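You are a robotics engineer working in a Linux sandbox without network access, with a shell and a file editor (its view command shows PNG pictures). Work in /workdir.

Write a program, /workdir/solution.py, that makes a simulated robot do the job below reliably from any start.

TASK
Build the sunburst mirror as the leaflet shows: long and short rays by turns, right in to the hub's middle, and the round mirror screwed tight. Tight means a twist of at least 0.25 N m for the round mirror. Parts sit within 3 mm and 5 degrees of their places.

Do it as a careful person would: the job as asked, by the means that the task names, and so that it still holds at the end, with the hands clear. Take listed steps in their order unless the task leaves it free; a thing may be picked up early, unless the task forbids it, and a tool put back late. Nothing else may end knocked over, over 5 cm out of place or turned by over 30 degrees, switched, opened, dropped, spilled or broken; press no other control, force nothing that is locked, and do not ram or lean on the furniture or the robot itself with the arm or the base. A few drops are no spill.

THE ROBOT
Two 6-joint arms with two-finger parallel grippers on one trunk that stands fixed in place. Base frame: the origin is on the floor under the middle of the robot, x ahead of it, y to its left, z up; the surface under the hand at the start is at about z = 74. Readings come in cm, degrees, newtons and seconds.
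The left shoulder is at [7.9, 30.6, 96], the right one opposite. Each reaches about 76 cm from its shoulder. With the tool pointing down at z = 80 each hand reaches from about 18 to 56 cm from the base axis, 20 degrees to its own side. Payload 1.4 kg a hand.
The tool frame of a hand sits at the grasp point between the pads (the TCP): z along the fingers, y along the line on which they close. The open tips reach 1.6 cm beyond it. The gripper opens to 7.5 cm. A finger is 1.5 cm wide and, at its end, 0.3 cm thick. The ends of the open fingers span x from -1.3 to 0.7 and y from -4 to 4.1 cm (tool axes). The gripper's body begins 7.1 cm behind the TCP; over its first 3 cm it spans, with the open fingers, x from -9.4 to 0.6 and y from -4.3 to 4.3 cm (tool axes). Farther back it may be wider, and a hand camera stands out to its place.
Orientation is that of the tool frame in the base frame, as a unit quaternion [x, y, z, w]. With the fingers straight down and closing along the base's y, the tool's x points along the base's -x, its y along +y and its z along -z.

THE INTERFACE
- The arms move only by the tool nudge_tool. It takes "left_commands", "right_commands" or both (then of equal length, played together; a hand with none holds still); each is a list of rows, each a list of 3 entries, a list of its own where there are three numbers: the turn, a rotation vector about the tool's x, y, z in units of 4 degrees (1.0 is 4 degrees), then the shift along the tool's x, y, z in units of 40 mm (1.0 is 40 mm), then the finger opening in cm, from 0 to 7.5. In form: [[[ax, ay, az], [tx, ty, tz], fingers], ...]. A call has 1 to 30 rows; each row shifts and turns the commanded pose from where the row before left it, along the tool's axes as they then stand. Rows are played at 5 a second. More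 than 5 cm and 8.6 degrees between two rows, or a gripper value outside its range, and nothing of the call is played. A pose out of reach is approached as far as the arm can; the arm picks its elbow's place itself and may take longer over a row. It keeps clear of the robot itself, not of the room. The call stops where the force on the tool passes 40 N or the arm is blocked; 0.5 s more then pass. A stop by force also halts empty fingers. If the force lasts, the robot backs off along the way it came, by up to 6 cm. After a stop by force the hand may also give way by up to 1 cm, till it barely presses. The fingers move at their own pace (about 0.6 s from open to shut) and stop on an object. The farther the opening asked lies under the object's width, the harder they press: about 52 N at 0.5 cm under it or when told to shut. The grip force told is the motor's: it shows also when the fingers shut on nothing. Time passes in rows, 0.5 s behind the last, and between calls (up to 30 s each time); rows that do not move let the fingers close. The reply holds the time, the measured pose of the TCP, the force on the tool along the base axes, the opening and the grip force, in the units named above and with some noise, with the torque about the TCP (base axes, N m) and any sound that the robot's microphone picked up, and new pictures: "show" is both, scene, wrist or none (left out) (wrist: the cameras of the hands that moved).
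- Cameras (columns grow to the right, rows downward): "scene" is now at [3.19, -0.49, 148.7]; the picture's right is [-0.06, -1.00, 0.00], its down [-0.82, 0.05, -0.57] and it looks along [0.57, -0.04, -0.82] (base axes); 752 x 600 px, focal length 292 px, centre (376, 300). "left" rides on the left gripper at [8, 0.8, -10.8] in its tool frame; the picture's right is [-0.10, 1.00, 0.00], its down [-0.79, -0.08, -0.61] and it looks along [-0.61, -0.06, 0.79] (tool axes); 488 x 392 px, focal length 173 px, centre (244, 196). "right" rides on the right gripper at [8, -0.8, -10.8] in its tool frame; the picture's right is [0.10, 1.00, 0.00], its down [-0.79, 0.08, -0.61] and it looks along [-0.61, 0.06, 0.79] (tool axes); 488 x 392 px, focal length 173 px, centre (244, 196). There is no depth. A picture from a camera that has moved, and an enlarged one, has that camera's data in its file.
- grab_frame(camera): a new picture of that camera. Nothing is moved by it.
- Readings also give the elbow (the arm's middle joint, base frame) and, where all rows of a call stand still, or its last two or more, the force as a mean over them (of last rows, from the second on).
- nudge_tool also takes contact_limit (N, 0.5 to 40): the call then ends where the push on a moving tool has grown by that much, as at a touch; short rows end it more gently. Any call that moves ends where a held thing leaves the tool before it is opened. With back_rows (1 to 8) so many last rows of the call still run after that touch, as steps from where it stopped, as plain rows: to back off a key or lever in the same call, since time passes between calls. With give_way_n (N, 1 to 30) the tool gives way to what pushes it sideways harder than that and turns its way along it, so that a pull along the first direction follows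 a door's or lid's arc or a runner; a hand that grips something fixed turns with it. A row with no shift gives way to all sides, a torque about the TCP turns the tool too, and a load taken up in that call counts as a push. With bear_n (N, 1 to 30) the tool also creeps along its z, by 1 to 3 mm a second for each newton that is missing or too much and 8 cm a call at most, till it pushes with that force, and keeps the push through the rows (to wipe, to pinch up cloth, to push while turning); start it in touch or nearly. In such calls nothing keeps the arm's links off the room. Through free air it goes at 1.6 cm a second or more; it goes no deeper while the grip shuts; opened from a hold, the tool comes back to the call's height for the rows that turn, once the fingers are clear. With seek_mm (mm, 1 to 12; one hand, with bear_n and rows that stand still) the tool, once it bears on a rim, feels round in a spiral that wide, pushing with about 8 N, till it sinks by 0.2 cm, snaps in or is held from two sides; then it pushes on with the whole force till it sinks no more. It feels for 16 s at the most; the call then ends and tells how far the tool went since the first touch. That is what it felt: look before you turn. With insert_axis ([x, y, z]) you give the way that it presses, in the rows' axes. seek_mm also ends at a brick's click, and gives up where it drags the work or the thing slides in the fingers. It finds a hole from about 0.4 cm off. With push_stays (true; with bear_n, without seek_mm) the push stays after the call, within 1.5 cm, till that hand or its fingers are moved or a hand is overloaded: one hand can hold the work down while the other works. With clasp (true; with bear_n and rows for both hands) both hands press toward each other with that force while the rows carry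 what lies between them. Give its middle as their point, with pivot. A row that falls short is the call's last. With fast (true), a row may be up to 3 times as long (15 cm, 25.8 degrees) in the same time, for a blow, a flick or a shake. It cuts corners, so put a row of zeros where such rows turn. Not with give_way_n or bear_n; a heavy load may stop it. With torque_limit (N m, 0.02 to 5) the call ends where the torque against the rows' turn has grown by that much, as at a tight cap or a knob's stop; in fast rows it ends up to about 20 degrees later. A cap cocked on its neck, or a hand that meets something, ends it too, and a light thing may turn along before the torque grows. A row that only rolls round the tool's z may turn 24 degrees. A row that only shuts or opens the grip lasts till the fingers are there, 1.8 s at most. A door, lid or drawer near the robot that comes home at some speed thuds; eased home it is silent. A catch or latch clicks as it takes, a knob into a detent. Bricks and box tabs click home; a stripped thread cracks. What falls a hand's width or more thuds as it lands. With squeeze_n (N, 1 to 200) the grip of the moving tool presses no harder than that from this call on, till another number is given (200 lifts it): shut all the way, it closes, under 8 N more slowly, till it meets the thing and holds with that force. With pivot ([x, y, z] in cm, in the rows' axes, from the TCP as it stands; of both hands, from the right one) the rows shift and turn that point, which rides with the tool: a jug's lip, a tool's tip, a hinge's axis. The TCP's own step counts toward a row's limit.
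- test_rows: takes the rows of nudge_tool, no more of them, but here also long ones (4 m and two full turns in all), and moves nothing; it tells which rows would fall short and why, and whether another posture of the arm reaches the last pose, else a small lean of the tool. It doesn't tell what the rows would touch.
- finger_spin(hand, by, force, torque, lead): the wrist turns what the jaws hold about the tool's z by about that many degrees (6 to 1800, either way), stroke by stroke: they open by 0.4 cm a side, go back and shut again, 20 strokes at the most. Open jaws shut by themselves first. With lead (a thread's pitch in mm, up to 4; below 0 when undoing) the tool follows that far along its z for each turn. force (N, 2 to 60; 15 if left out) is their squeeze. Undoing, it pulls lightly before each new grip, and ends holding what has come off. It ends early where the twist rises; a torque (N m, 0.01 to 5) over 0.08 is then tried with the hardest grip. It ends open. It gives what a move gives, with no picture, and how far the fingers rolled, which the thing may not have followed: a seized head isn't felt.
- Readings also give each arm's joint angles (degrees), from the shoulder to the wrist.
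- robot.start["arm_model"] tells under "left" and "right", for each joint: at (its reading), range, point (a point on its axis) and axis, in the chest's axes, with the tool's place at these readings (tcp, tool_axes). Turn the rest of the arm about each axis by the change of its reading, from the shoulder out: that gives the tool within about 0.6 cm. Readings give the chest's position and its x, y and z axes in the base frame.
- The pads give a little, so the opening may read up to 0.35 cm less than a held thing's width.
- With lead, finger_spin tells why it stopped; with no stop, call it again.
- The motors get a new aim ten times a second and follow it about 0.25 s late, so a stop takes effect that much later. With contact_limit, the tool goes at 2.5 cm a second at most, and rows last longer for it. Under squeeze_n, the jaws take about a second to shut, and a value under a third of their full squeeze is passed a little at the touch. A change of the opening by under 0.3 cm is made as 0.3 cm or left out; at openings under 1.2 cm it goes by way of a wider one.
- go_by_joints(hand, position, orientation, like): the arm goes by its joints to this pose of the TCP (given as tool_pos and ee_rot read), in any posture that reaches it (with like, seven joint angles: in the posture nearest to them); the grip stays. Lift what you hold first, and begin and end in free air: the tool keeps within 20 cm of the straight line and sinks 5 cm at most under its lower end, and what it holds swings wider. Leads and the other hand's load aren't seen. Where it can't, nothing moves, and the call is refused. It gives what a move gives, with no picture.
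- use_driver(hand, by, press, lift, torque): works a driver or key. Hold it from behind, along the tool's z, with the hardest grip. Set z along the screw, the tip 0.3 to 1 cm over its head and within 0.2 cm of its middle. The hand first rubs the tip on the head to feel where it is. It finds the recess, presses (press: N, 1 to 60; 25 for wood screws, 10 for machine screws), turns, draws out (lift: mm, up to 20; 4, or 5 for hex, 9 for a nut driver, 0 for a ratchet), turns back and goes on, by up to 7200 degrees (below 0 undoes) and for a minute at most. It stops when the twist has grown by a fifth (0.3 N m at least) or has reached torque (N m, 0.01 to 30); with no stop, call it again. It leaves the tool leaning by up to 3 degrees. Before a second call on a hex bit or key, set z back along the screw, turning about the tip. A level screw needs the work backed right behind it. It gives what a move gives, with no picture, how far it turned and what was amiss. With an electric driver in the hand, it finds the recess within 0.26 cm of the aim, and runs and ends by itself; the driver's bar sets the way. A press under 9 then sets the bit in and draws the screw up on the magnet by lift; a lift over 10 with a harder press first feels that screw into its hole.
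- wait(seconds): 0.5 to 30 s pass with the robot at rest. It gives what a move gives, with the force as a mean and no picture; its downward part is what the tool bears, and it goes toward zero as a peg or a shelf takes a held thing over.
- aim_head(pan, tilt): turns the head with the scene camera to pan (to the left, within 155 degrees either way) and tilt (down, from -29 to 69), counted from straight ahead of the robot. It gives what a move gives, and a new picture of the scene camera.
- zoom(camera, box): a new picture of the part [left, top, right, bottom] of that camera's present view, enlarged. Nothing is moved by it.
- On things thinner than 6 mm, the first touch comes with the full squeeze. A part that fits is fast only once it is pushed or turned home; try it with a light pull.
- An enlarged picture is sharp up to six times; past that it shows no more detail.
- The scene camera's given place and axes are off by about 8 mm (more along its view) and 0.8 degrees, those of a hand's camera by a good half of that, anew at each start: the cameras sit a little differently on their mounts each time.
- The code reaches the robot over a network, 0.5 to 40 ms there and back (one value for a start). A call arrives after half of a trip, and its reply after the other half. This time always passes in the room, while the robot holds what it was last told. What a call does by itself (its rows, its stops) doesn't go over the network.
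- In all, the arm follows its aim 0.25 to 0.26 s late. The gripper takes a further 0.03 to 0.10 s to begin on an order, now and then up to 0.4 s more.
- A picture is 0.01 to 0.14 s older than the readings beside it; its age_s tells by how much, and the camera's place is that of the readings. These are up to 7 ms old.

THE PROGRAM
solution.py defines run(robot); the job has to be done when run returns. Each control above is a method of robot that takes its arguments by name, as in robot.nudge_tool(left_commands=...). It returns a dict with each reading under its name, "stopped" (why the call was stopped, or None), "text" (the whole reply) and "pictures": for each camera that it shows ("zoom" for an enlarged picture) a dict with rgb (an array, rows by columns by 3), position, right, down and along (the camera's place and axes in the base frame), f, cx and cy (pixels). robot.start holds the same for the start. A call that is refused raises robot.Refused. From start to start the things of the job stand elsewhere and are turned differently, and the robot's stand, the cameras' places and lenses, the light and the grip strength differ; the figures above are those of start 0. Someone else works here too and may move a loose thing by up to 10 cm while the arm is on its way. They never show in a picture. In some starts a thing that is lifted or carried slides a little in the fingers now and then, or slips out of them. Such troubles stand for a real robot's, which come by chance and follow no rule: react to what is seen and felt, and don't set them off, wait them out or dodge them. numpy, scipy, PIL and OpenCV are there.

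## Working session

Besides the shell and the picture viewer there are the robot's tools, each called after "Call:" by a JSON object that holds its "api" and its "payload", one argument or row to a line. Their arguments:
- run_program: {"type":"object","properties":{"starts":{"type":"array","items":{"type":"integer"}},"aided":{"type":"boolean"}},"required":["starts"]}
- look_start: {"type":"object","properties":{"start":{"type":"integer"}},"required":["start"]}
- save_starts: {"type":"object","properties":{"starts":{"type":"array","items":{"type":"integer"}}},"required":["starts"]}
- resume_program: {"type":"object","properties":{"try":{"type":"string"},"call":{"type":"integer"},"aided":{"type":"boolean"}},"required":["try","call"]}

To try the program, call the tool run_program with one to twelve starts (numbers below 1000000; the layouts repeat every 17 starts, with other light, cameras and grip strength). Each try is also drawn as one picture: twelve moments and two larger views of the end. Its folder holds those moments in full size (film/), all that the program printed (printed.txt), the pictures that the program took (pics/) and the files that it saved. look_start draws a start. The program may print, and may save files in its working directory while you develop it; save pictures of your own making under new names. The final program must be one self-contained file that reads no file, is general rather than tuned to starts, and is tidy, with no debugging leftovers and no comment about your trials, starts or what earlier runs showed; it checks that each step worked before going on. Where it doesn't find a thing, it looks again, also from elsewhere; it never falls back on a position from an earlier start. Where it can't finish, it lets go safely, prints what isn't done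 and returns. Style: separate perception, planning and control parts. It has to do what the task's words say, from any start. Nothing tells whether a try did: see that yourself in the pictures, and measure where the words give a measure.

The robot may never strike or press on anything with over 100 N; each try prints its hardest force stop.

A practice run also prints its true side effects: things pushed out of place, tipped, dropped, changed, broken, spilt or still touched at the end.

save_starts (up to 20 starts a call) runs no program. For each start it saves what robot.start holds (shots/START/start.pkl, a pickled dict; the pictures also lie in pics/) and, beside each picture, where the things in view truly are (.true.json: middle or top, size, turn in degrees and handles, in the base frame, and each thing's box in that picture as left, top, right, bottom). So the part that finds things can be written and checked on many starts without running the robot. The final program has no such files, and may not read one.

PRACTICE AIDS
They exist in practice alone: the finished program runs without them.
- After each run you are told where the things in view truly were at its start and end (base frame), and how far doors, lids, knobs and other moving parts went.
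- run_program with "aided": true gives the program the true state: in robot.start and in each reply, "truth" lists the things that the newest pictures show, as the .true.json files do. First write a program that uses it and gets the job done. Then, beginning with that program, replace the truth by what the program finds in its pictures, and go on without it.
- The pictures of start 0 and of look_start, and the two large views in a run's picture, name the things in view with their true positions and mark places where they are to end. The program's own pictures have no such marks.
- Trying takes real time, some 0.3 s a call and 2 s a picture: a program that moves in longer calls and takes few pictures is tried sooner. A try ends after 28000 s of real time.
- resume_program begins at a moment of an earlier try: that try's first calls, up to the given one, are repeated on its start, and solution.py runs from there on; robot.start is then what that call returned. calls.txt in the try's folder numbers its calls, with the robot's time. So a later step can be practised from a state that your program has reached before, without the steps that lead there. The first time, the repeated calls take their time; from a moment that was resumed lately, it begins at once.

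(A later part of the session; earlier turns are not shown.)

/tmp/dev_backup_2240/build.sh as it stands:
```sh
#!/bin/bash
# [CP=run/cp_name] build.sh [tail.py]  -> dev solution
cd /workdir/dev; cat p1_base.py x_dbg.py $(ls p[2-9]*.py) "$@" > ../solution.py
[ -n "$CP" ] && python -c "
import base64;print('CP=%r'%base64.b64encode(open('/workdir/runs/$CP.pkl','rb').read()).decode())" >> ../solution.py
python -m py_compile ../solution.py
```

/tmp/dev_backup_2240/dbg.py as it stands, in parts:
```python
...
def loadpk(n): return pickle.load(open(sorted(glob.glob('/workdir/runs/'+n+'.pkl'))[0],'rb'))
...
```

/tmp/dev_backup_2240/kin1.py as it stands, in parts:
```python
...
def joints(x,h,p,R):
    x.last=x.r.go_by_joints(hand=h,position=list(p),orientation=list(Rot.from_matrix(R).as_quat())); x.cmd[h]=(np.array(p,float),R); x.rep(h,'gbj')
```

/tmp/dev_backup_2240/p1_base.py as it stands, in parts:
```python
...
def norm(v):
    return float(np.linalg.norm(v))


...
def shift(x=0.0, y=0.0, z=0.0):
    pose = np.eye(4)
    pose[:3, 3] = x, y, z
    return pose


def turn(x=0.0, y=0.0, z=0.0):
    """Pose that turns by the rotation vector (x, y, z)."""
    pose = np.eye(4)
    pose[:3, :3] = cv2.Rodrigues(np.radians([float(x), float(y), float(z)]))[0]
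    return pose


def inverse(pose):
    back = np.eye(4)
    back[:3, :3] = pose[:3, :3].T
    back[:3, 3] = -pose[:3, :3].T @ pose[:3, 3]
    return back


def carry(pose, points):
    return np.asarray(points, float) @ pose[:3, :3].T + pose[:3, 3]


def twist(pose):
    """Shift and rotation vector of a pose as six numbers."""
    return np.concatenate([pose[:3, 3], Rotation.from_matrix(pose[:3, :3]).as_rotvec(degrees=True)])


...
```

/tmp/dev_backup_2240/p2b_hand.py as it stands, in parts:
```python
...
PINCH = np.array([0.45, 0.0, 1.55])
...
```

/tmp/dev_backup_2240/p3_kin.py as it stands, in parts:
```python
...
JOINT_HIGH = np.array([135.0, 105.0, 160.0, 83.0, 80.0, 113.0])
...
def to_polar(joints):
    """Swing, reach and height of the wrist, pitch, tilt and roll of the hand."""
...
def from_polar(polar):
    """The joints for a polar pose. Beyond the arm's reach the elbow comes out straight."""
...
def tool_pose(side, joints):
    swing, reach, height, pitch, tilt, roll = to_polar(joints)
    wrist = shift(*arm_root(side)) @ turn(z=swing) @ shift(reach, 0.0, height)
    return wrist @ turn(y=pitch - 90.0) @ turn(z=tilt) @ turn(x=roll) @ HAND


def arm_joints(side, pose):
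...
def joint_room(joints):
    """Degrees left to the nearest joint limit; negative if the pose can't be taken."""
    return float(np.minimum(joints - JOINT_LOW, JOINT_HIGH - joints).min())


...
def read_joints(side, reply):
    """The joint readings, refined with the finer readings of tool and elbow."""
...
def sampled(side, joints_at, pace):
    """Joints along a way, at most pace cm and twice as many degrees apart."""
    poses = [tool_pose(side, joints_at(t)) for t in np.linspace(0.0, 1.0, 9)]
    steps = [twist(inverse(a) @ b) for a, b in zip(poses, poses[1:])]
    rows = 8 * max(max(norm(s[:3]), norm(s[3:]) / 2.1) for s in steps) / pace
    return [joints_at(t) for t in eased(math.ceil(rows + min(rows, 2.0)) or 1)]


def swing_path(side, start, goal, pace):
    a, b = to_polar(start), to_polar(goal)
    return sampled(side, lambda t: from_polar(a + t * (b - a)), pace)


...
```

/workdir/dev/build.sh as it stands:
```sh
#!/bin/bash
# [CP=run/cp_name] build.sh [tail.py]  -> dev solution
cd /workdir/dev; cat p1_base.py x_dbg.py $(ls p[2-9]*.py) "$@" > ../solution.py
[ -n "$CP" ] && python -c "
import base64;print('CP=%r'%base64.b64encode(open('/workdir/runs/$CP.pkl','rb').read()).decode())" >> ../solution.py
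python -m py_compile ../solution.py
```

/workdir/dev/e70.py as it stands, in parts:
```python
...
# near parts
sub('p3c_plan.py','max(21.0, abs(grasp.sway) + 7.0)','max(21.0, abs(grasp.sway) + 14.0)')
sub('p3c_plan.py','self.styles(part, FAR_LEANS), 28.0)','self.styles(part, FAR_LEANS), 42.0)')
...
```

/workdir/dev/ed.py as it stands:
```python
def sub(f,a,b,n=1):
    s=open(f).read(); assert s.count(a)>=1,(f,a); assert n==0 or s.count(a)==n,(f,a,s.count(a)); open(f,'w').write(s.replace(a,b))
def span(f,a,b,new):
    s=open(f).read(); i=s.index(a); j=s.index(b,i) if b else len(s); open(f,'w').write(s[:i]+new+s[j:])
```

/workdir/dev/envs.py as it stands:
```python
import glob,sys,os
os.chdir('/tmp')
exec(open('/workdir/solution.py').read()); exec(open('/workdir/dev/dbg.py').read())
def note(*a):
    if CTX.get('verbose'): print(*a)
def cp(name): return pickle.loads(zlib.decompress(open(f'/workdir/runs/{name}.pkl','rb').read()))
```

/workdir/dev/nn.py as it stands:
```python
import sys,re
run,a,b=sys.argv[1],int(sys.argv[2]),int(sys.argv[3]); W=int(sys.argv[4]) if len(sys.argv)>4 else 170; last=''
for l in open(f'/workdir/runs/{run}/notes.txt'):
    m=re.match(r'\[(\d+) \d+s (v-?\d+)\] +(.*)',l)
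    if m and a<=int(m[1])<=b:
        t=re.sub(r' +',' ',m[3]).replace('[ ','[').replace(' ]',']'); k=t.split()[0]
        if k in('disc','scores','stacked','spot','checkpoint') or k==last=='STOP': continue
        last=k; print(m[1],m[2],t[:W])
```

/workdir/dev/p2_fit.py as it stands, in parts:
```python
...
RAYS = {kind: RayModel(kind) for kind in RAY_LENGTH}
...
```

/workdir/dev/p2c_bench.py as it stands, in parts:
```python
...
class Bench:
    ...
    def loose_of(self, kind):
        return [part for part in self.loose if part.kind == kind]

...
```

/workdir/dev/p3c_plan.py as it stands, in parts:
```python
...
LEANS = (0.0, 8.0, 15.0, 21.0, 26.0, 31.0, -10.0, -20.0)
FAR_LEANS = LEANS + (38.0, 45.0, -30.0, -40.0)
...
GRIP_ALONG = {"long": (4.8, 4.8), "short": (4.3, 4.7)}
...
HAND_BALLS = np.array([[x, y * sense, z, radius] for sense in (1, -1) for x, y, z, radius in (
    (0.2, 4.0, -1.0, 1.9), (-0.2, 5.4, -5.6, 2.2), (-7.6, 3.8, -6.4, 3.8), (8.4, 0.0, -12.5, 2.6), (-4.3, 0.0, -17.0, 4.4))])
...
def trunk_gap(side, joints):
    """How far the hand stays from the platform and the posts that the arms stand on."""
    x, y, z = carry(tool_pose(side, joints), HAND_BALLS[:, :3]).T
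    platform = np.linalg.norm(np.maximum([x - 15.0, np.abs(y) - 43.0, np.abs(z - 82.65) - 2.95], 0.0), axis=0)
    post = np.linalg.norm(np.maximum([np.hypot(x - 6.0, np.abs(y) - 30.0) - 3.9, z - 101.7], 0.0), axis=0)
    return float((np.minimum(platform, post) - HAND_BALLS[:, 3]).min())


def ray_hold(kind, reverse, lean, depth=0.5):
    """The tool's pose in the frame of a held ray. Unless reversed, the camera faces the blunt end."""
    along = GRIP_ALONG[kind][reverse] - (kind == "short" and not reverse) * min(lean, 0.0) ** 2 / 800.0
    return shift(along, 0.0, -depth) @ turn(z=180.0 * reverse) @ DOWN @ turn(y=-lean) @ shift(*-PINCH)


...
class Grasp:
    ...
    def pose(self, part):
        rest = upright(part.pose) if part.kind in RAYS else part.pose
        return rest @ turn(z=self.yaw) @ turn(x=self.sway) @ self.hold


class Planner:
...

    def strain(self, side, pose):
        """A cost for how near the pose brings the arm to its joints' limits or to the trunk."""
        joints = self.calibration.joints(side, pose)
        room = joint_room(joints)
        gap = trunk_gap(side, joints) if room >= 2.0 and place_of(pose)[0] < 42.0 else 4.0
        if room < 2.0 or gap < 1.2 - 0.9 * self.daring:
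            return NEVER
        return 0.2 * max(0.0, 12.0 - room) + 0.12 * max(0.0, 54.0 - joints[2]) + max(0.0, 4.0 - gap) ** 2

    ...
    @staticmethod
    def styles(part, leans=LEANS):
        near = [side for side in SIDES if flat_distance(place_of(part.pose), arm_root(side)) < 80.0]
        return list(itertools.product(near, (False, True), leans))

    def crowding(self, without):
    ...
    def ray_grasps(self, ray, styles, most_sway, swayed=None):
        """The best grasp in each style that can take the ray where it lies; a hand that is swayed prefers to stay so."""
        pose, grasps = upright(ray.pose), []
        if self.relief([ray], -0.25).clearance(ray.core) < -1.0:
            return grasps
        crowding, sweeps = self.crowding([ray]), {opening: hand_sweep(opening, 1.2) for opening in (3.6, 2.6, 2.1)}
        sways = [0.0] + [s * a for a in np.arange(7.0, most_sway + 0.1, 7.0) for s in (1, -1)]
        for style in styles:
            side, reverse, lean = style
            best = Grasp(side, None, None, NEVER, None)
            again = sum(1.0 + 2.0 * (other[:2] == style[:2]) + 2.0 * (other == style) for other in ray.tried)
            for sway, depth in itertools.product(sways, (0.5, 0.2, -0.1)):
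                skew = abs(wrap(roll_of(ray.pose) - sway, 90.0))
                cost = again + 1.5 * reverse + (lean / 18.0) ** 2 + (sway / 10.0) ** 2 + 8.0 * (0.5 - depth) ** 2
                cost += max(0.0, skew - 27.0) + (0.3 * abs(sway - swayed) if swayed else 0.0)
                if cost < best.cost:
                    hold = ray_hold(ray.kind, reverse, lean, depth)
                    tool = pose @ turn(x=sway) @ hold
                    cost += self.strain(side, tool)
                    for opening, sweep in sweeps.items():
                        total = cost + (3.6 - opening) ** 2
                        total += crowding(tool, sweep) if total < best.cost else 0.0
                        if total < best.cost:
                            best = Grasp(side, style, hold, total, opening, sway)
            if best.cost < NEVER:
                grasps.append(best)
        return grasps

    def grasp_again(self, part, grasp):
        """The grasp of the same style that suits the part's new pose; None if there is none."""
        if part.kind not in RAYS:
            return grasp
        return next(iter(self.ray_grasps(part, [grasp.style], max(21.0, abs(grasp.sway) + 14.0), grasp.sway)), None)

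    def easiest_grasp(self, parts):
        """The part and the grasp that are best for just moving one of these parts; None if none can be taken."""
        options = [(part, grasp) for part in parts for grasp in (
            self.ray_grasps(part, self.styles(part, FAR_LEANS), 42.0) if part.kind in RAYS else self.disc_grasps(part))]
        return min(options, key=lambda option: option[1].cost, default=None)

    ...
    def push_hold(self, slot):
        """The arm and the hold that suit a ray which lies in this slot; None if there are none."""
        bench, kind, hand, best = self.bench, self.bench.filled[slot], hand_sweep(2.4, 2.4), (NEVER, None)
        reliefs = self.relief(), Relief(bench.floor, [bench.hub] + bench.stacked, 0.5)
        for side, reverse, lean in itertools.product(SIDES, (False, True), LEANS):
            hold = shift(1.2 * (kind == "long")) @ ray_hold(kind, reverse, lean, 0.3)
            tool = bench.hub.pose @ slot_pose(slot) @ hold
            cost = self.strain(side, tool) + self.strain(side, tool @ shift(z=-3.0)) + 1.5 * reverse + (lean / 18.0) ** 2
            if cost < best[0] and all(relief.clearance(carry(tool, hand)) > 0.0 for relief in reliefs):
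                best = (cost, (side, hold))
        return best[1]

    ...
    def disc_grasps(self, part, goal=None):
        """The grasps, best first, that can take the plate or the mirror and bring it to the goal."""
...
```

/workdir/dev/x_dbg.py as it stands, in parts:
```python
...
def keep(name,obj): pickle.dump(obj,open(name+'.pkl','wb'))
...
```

```bash
cd /workdir/dev && cat > x_body.py <<'E'

def run(robot):
    side='right'; q=read_joints(side,robot.start); T0=tool_pose(side,q); out=[]
    rng=np.random.default_rng(0)
    n=0
    while n<700:
        x=rng.uniform(17.5,24); y=rng.uniform(-40,-5); yaw=rng.choice([90,-90])+rng.normal()*25; sway=rng.uniform(0,35); lean=rng.uniform(-25,35); z=rng.uniform(74.6,78)
        ray=shift(x,y,z)@turn(z=yaw)@shift(-4.3)
        T=ray@turn(x=sway*np.sign(yaw))@ray_hold('short',False,lean,0.3)
        j=arm_joints(side,T)
        if joint_room(j)<3: continue
        g=trunk_gap(side,j)
        if not -2.0<g<1.6: continue
        n+=1
        mid=shift(6.0,0,3)@T
        rows=[]
        for a,b in ((T0,mid),(mid,T)):
            s=twist(inverse(a)@b); rows.append([(s[3:]/4).tolist(),(s[:3]/4).tolist(),2.6])
        try: r=robot.test_rows(right_commands=rows)['text']
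        except robot.Refused as e: r='REF '+str(e)
        out.append((j,g,r))
        if n<6: print(g,r)
    keep('body',out)
E
./build.sh x_body.py
```

```text
(no output)
```

Call:
{"api": "run_program", "payload": {
  "starts": [2],
  "aided": true
}}

```text
start 2: the program ran to its end; ended at 21 s after 700 calls; force stops 0; side effects: none; picture: runs/042_start2/film.png
truly, at the start (base frame, cm): slotted hub middle [32.3, -6.3, 75.6], turned 31.0 degrees; long ray middle [21.3, 29.0, 75.8], turned -85.0 degrees; short ray middle [20.8, -26.7, 76.0], turned -92.0 degrees; long ray middle [25.9, 25.1, 76.0], turned 95.0 degrees; short ray middle [25.1, -26.9, 76.0], turned -92.0 degrees; long ray middle [30.2, 25.4, 76.0], turned 95.0 degrees; short ray middle [29.5, -27.0, 76.0], turned -92.0 degrees; long ray middle [34.6, 25.8, 76.0], turned 95.0 degrees; short ray middle [33.8, -27.2, 76.0], turned -92.0 degrees; long ray middle [38.9, 26.2, 76.0], turned 95.0 degrees; short ray middle [38.2, -27.3, 76.0], turned -92.0 degrees; long ray middle [43.2, 26.6, 76.0], turned 95.0 degrees; short ray middle [42.5, -27.5, 76.0], turned -92.0 degrees; long ray middle [54.0, 26.5, 74.9], turned 87.0 degrees; short ray middle [59.8, -28.7, 75.0], turned 48.0 degrees; pearl rimmed plate middle [33.9, -41.9, 75.5], turned -2.0 degrees
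truly, at the end (base frame, cm): slotted hub middle [32.3, -6.3, 75.6], turned 31.0 degrees; long ray middle [21.3, 29.0, 75.8], turned -85.0 degrees; short ray middle [20.8, -26.7, 76.0], turned -92.0 degrees; long ray middle [25.9, 25.1, 76.0], turned 95.0 degrees; short ray middle [25.1, -26.9, 76.0], turned -92.0 degrees; long ray middle [30.2, 25.4, 76.0], turned 95.0 degrees; short ray middle [29.5, -27.0, 76.0], turned -92.0 degrees; long ray middle [34.6, 25.8, 76.0], turned 95.0 degrees; short ray middle [33.8, -27.2, 76.0], turned -92.0 degrees; long ray middle [38.9, 26.2, 76.0], turned 95.0 degrees; short ray middle [38.2, -27.3, 76.0], turned -92.0 degrees; long ray middle [43.2, 26.6, 76.0], turned 95.0 degrees; short ray middle [42.5, -27.5, 76.0], turned -92.0 degrees; long ray middle [54.0, 26.5, 74.9], turned 87.0 degrees; short ray middle [59.8, -28.7, 75.0], turned 48.0 degrees; pearl rimmed plate middle [33.9, -41.9, 75.5], turned -2.0 degrees
-1.776733232434617 right hand would fall short: row 2 (row 2: the arm would meet the robot's body; short by 1.5 cm and 0.0 degrees; no clear posture reaches the last pose from here; it does with the tool turned by [-8.0, 12.0, 5.0] degrees about the base axes)
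-0.3514490653205202 right hand would fall short: row 2 (row 2: the arm would meet the robot's body; short by 0.6 cm and 0.0 degrees; no clear posture reaches the last pose from here; it does with the tool turned by [-4.0, 14.0, -3.0] degrees about the base axes)
1.3342812463844451 every row is in reach
1.5222715766716255 every row is in reach
0.7281923762419873 every row is in reach
```

```bash
cd /workdir/dev && ./build.sh && cat > t63.py <<'E'
exec(open('/workdir/dev/envs.py').read())
import re
D=loadpk('042_start2/body')
G=np.array([g for j,g,r in D]); bad=np.array(['body' in r for j,g,r in D]); oth=np.array(['fall short' in r and 'body' not in r for j,g,r in D])
print(bad.sum(),oth.sum())
for lo in np.arange(-2,1.6,0.2):
    m=(G>=lo)&(G<lo+0.2)&~oth; print('%.1f'%lo,m.sum(),'%.2f'%bad[m].mean())
def which(j):
    x,y,z=carry(tool_pose('right',j),HAND_BALLS[:,:3]).T
    p=np.linalg.norm(np.maximum([x-15,np.abs(y)-43,np.abs(z-82.65)-2.95],0),axis=0)-HAND_BALLS[:,3]
    return p.argmin()%5
W=np.array([which(j) for j,g,r in D])
for k in range(5):
    m=(W==k)&~oth
    if m.any(): print(k,m.sum(),'max bad',np.sort(G[m&bad])[-4:],'min ok',np.sort(G[m&~bad])[:4])
E
python t63.py
```

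```text
313 127
-2.0 28 1.00
-1.8 31 1.00
-1.6 27 1.00
-1.4 29 1.00
-1.2 41 1.00
-1.0 35 1.00
-0.8 24 1.00
-0.6 32 1.00
-0.4 24 1.00
-0.2 34 0.76
-0.0 37 0.30
0.2 24 0.12
0.4 29 0.07
0.6 30 0.00
0.8 37 0.00
1.0 32 0.00
1.2 41 0.00
1.4 38 0.00
0 152 max bad [-0.04 -0.04  0.08  0.39] min ok [-0.13 -0.06  0.01  0.06]
1 226 max bad [0.05 0.05 0.06 0.27] min ok [-0.09 -0.03 -0.01  0.01]
2 156 max bad [0.12 0.14 0.15 0.25] min ok [-0.07 -0.01  0.01  0.04]
3 39 max bad [-0.03  0.02  0.47  0.51] min ok [-0.09  0.06  0.25  0.26]
```

```bash
cd /workdir/dev && cat > t64.py <<'E'
import glob,re,numpy as np
R=[]
for f in sorted(glob.glob('/workdir/runs/0[34]*/notes.txt')):
    for l in open(f):
        m=re.match(r'\[(\d+) .*?\]   width ([\d.]+) \[(.*?)\] (\S+) (\S+) (\S+)',l)
        if m:
            e=np.array(m[3].split(),float); R.append((f.split('/')[3],m[1],float(m[2]),e,float(m[4]),float(m[5]),float(m[6])))
print(len(R))
for r in R:
    if abs(r[3][1])>0.35 or r[3][2]<-0.4 or r[2]<0.8 or abs(r[4])>=21: print(*r)
E
python t64.py
```

```text
604
031_start1 1013 0.0 [ 0.07  0.03 -0.18 -0.14 -0.12 -0.01] 7.0 3.6 7.42
031_start1 1059 0.0 [ -4.91   0.32 -22.22 -17.01   3.35   3.24] 0.0 3.6 5.69
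031_start1 1174 0.0 [-0.16  0.    0.04  0.25  0.23  0.2 ] 0.0 3.6 5.0
031_start1 1542 0.0 [-0.22 -0.15 -0.34 -0.13  0.11  0.37] 7.0 3.6 6.25
031_start3 331 1.12 [ 0.15  0.73  0.54  0.4   0.09 -0.23] 0.0 3.6 6.12
031_start3 427 0.0 [-1.04  0.48 -0.85 -0.42 -0.71  0.02] 0.0 3.6 5.69
036_start2 315 1.1 [ 0.01 -0.47 -0.18  1.58  0.12 -0.79] -28.0 2.1 21.73
036_start2 518 1.1 [ 0.27  0.25 -0.92 -1.18  0.99  0.35] -28.0 2.6 20.11
036_start4 265 1.09 [ 0.    0.09 -0.12 -0.04 -0.19 -0.  ] 21.0 3.6 10.22
036_start4 476 1.12 [ 0.13  0.36 -0.1  -0.38  0.2   0.1 ] 14.0 3.6 11.22
036_start4 1100 1.09 [ 0.03 -0.64 -0.83  2.82 -0.65  0.37] -28.0 2.1 22.93
036_start4 1520 1.12 [-0.15  0.28 -0.36 -0.78 -0.82 -0.55] -21.0 3.6 9.91
036_start4 1797 0.0 [ 0.13 -0.17 -0.04  0.07 -0.06 -0.16] 0.0 3.6 5.69
036_start6 390 1.1 [ 0.12 -0.01 -0.15 -0.3   0.24  0.01] -21.0 3.6 11.74
037_start14 465 1.09 [ 0.12  0.21 -0.41 -0.32  0.11 -0.07] 0.0 3.6 5.48
037_start14 691 1.07 [-0.19  0.98 -0.76 -0.93  0.24  0.31] 28.0 3.6 15.63
037_start14 775 1.1 [ 0.06  0.1  -0.51  0.5   0.36  0.46] -14.0 3.6 21.65
037_start4 310 1.12 [ 0.28  0.57 -0.12 -1.18  0.69  0.53] 14.0 3.6 11.19
037_start4 652 1.09 [ 0.09 -0.31 -0.32  0.18  0.1   0.09] -28.0 2.1 26.3
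037_start7 838 1.08 [ 0.   -0.07 -0.11  0.29  0.22 -0.24] -21.0 3.6 15.3
038_start12 536 1.08 [-0.26  0.41 -0.43  0.25  0.5  -0.26] 0.0 3.6 7.2
038_start9 495 1.08 [-0.33  0.4  -0.33 -0.22 -0.59 -0.09] 14.0 3.6 11.5
038_start9 533 1.08 [-0.15  0.52 -0.32 -0.21 -0.57 -0.19] 21.0 3.6 16.77
039_start13 483 1.09 [ 0.07  0.18 -0.24 -0.11  0.73  0.13] 21.0 2.6 17.19
039_start15 272 1.09 [ 0.19 -0.23 -0.21  0.38  0.45 -0.25] 28.0 3.6 27.95
039_start15 467 1.07 [ 0.05  0.4  -0.18 -1.32 -0.19  0.9 ] -14.0 3.6 16.48
040_start2 307 1.1 [ 0.31 -0.49 -0.29  2.21  1.07 -0.4 ] -28.0 3.6 24.79
040_start7 534 1.12 [ 0.14 -0.11 -0.01  0.74 -0.   -0.07] -21.0 3.6 10.25
041_start19 206 0.0 [ 0.09 -0.   -0.06  0.12  0.35  0.08] 0.0 3.6 7.56
041_start19 360 1.09 [ 0.14 -0.54 -0.43  0.84  0.57 -0.3 ] -28.0 3.6 23.74
041_start19 586 0.0 [ 0.07 -0.59 -0.46  2.71  0.41 -0.3 ] -35.0 2.1 38.76
041_start19 616 0.0 [-0.04  0.79 -0.07 -1.76 -0.22  0.87] -42.0 2.6 56.66
041_start28 486 1.09 [ 0.48  0.41 -0.16 -0.71  0.83  0.31] -14.0 3.6 13.14
041_start30 224 1.09 [ 0.2   0.3  -0.53  0.14 -0.17 -0.33] 0.0 3.6 6.5
041_start30 659 1.09 [ 0.12  0.04 -0.08 -0.15 -0.16  0.01] 21.0 3.6 17.8
041_start32 184 1.08 [ 0.31 -0.36 -0.32  1.06 -0.12 -0.74] 7.0 3.6 6.18
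041_start32 238 1.08 [ 0.09 -0.03 -0.4  -0.86  0.23 -0.12] 28.0 3.6 27.42
```

```bash
cd /workdir/dev && cat > e72.py <<'E'
from ed import *
sub('p3c_plan.py','''def ray_hold(kind, reverse, lean, depth=0.5):''','''def ray_hold(kind, reverse, lean, outward=0.0, depth=0.5):''')
sub('p3c_plan.py','along = GRIP_ALONG[kind][reverse] - (kind','along = GRIP_ALONG[kind][reverse] + outward - (kind')
sub('p3c_plan.py','hold = shift(1.2 * (kind == "long")) @ ray_hold(kind, reverse, lean, 0.3)','hold = ray_hold(kind, reverse, lean, 1.2 * (kind == "long"), 0.3)')
sub('p3c_plan.py','''    def styles(part, leans=LEANS):''','''    def styles(part, leans=LEANS, outwards=(0.0,)):''')
sub('p3c_plan.py','(False, True), leans))\n','(False, True), leans, outwards))\n')
sub('p3c_plan.py','side, reverse, lean = style','side, reverse, lean, outward = style')
sub('p3c_plan.py','cost = again + 1.5 * reverse + (lean','cost = again + 1.5 * reverse + abs(outward) + (lean')
sub('p3c_plan.py','hold = ray_hold(ray.kind, reverse, lean, depth)','hold = ray_hold(ray.kind, reverse, lean, outward, depth)')
sub('p3c_plan.py','cost += self.strain(side, tool)\n                    for opening','cost += self.strain(side, tool, 0.55 - 0.4 * self.daring)\n                    for opening')
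sub('p3c_plan.py','def strain(self, side, pose):','def strain(self, side, pose, least_gap=1.2):')
sub('p3c_plan.py','gap < 1.2 - 0.9 * self.daring:','gap < least_gap:')
sub('p3c_plan.py','max(21.0, abs(grasp.sway) + 14.0)','max(21.0, abs(grasp.sway) + 7.0)')
sub('p3c_plan.py','''            self.ray_grasps(part, self.styles(part, FAR_LEANS), 42.0) if part.kind in RAYS else self.disc_grasps(part))]''',
'''            self.ray_grasps(part, self.styles(part, FAR_LEANS, (0.0, -0.8, -1.6)), 35.0) if part.kind in RAYS else self.disc_grasps(part))]''')
sub('p3c_plan.py','for a in np.arange(7.0, most_sway + 0.1, 7.0) for s','for a in np.arange(7.0, min(most_sway, 28.0 + 7.0 * self.daring) + 0.1, 7.0) for s')
sub('p3_kin.py','''    a, b = to_polar(start), to_polar(goal)
    return sampled(side, lambda t: from_polar(a + t * (b - a)), pace)''','''    """The wrist swings round the shoulder; the hand leans out where the wrist can't bend further."""
    a, b = to_polar(start), to_polar(goal)
    return sampled(side, lambda t: np.minimum(from_polar(a + t * (b - a)), JOINT_HIGH + [9, 9, 9, -1, 9, 9]), pace)''')
E
python e72.py; ./build.sh; cat > t61.py <<'E'
exec(open('/workdir/dev/envs.py').read())
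import time
J=cp('040_start2/cp_503'); P=J.planner; b=J.bench; P.daring=0
ray=b.loose_of('short')[0]; print(twist(ray.pose), ray.tried)
base=shift(z=0.44)@ray.pose.copy(); ray.tried=[]
for dar in (0,0.5,1):
 P.daring=dar
 for dx in (0.7,0,-0.3,-1):
    ray.pose=shift(dx)@base; t=time.time()
    G=P.ray_grasps(ray,P.styles(ray,FAR_LEANS,(0,-0.8,-1.6)),42.0)
    print(dar,'dx',dx,len(G),'%.1fs'%(time.time()-t),end=' ')
    for g in sorted(G,key=lambda g:g.cost)[:1]:
        T=g.pose(ray); q=P.calibration.joints(g.side,T); print('   ',g.style,g.sway,g.opening,'%.1f'%g.cost,'gap %.1f room %.0f'%(trunk_gap(g.side,q),joint_room(q)),'above %.1f'%trunk_gap(g.side,P.calibration.joints(g.side,T@shift(z=-4))),'depth %.1f'%-carry(g.hold,PINCH)[2],end='')
    print()
E
python t61.py; python nn.py 041_start28 445 470 200 | grep -v " seat \|TRUE" | cut -c1-180; python v.py 039_start15 1 179 180
```

```text
[ 19.51 -22.28  75.56  -0.28  -1.65 -90.96] [('right', False, 0.0), ('rake',)]
0 dx 0.7 52 0.4s     ('right', False, 0.0, 0) -21.0 2.6 16.1 gap 0.9 room 16 above 2.5 depth 0.2
0 dx 0 46 0.4s     ('right', False, 0.0, 0) -28.0 2.6 23.2 gap 0.9 room 21 above 2.8 depth -0.1
0 dx -0.3 30 0.3s     ('right', False, 0.0, 0) -28.0 2.6 25.1 gap 0.6 room 20 above 2.5 depth -0.1
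0 dx -1 0 0.3s 
0.5 dx 0.7 59 0.4s     ('right', False, 0.0, 0) -21.0 2.6 16.1 gap 0.9 room 16 above 2.5 depth 0.2
0.5 dx 0 46 0.4s     ('right', False, 8.0, 0) -21.0 3.6 20.8 gap 0.4 room 15 above 1.9 depth -0.1
0.5 dx -0.3 44 0.4s     ('right', False, 0.0, 0) -28.0 2.6 25.1 gap 0.6 room 20 above 2.5 depth -0.1
0.5 dx -1 0 0.3s 
1 dx 0.7 68 0.4s     ('right', False, 0.0, 0) -21.0 2.6 16.1 gap 0.9 room 16 above 2.5 depth 0.2
1 dx 0 58 0.5s     ('right', False, 8.0, 0) -21.0 3.6 20.8 gap 0.4 room 15 above 1.9 depth -0.1
1 dx -0.3 54 0.5s     ('right', False, 0.0, 0) -28.0 2.6 25.1 gap 0.6 room 20 above 2.5 depth -0.1
1 dx -1 44 0.4s     ('right', False, 0.0, 0) -35.0 2.6 37.7 gap 0.2 room 24 above 2.5 depth 0.2
446 v135 held [0.19 0.04 -0.12 0.08 -0.85 0.12] 0.98 34 hub [-0.07 0.05 -0.03 0.21 0.14 0.35] 0.92 361
446 v135 off [0.43 0.08 2.52 -0.09 -0.43 -0.17] [0.02 0.63 0.74]
456 v136 held [0. -0.04 -0.01 0.01 -0.08 -0.06] 0.96 33 hub [0.22 -0.18 0.05 0.17 -0.07 -0.42] 0.91 326
456 v136 off [1.16 -0.49 1.6 1.6 0.09 0.04] [0.95 -0.21 0.74]
461 v136 STOP right None [-0.1, 2.7, 4.2] [57.57 81.65 17.49 78.4 13.24 -50.99] [0.05 -0.16 -0.47 0.89 -0.33 0.01] ["right hand out of reach, approached as far as the arm can: row 
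465 v137 held [-0.02 -0.01 0.05 -0.08 0.37 -0.06] 1.00 35 hub [-0.14 -0.1 0.05 0.34 -0.04 0.23] 0.83 305
465 v137 in [0.48 0.06 0.22 5.47 2.56 -0.24]
466 v137 end [0.06 -0.05 -0.24 -0.03 -0.79 0.47]
```

View /tmp/a.png

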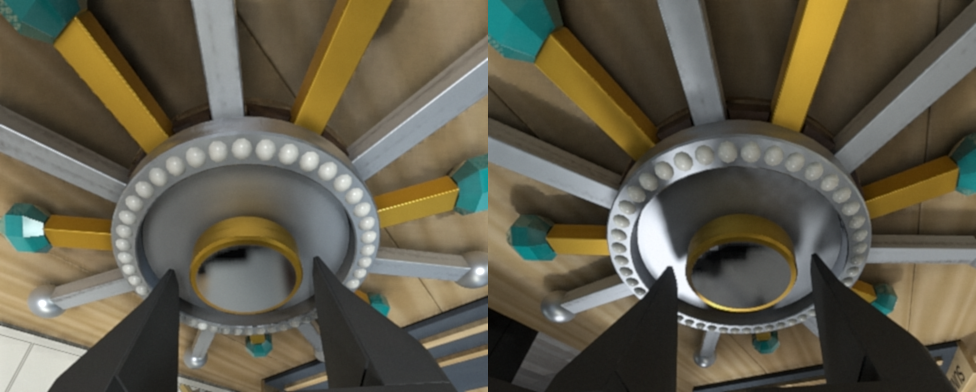

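```bash
cd /workdir/dev && wc -l p*.py x_dbg.py && cat build.sh && ls /workdir | head -80
```

```text
   111 p1_base.py
   379 p2_fit.py
    87 p2b_hand.py
   146 p2c_bench.py
   153 p2d_track.py
   215 p2e_survey.py
   122 p3_kin.py
    86 p3b_calib.py
   382 p3c_plan.py
   252 p4_ctl.py
   199 p5_job.py
   128 p5b_look.py
   378 p6_work.py
    94 p7_main.py
    20 plot.py
    37 x_dbg.py
  2789 total
#!/bin/bash
# [CP=run/cp_name] build.sh [tail.py]  -> dev solution
cd /workdir/dev; cat p1_base.py x_dbg.py $(ls p[2-9]*.py) "$@" > ../solution.py
[ -n "$CP" ] && python -c "
import base64;print('CP=%r'%base64.b64encode(open('/workdir/runs/$CP.pkl','rb').read()).decode())" >> ../solution.py
python -m py_compile ../solution.py
__pycache__
dev
pics
runs
shots
solution.py
start0
```

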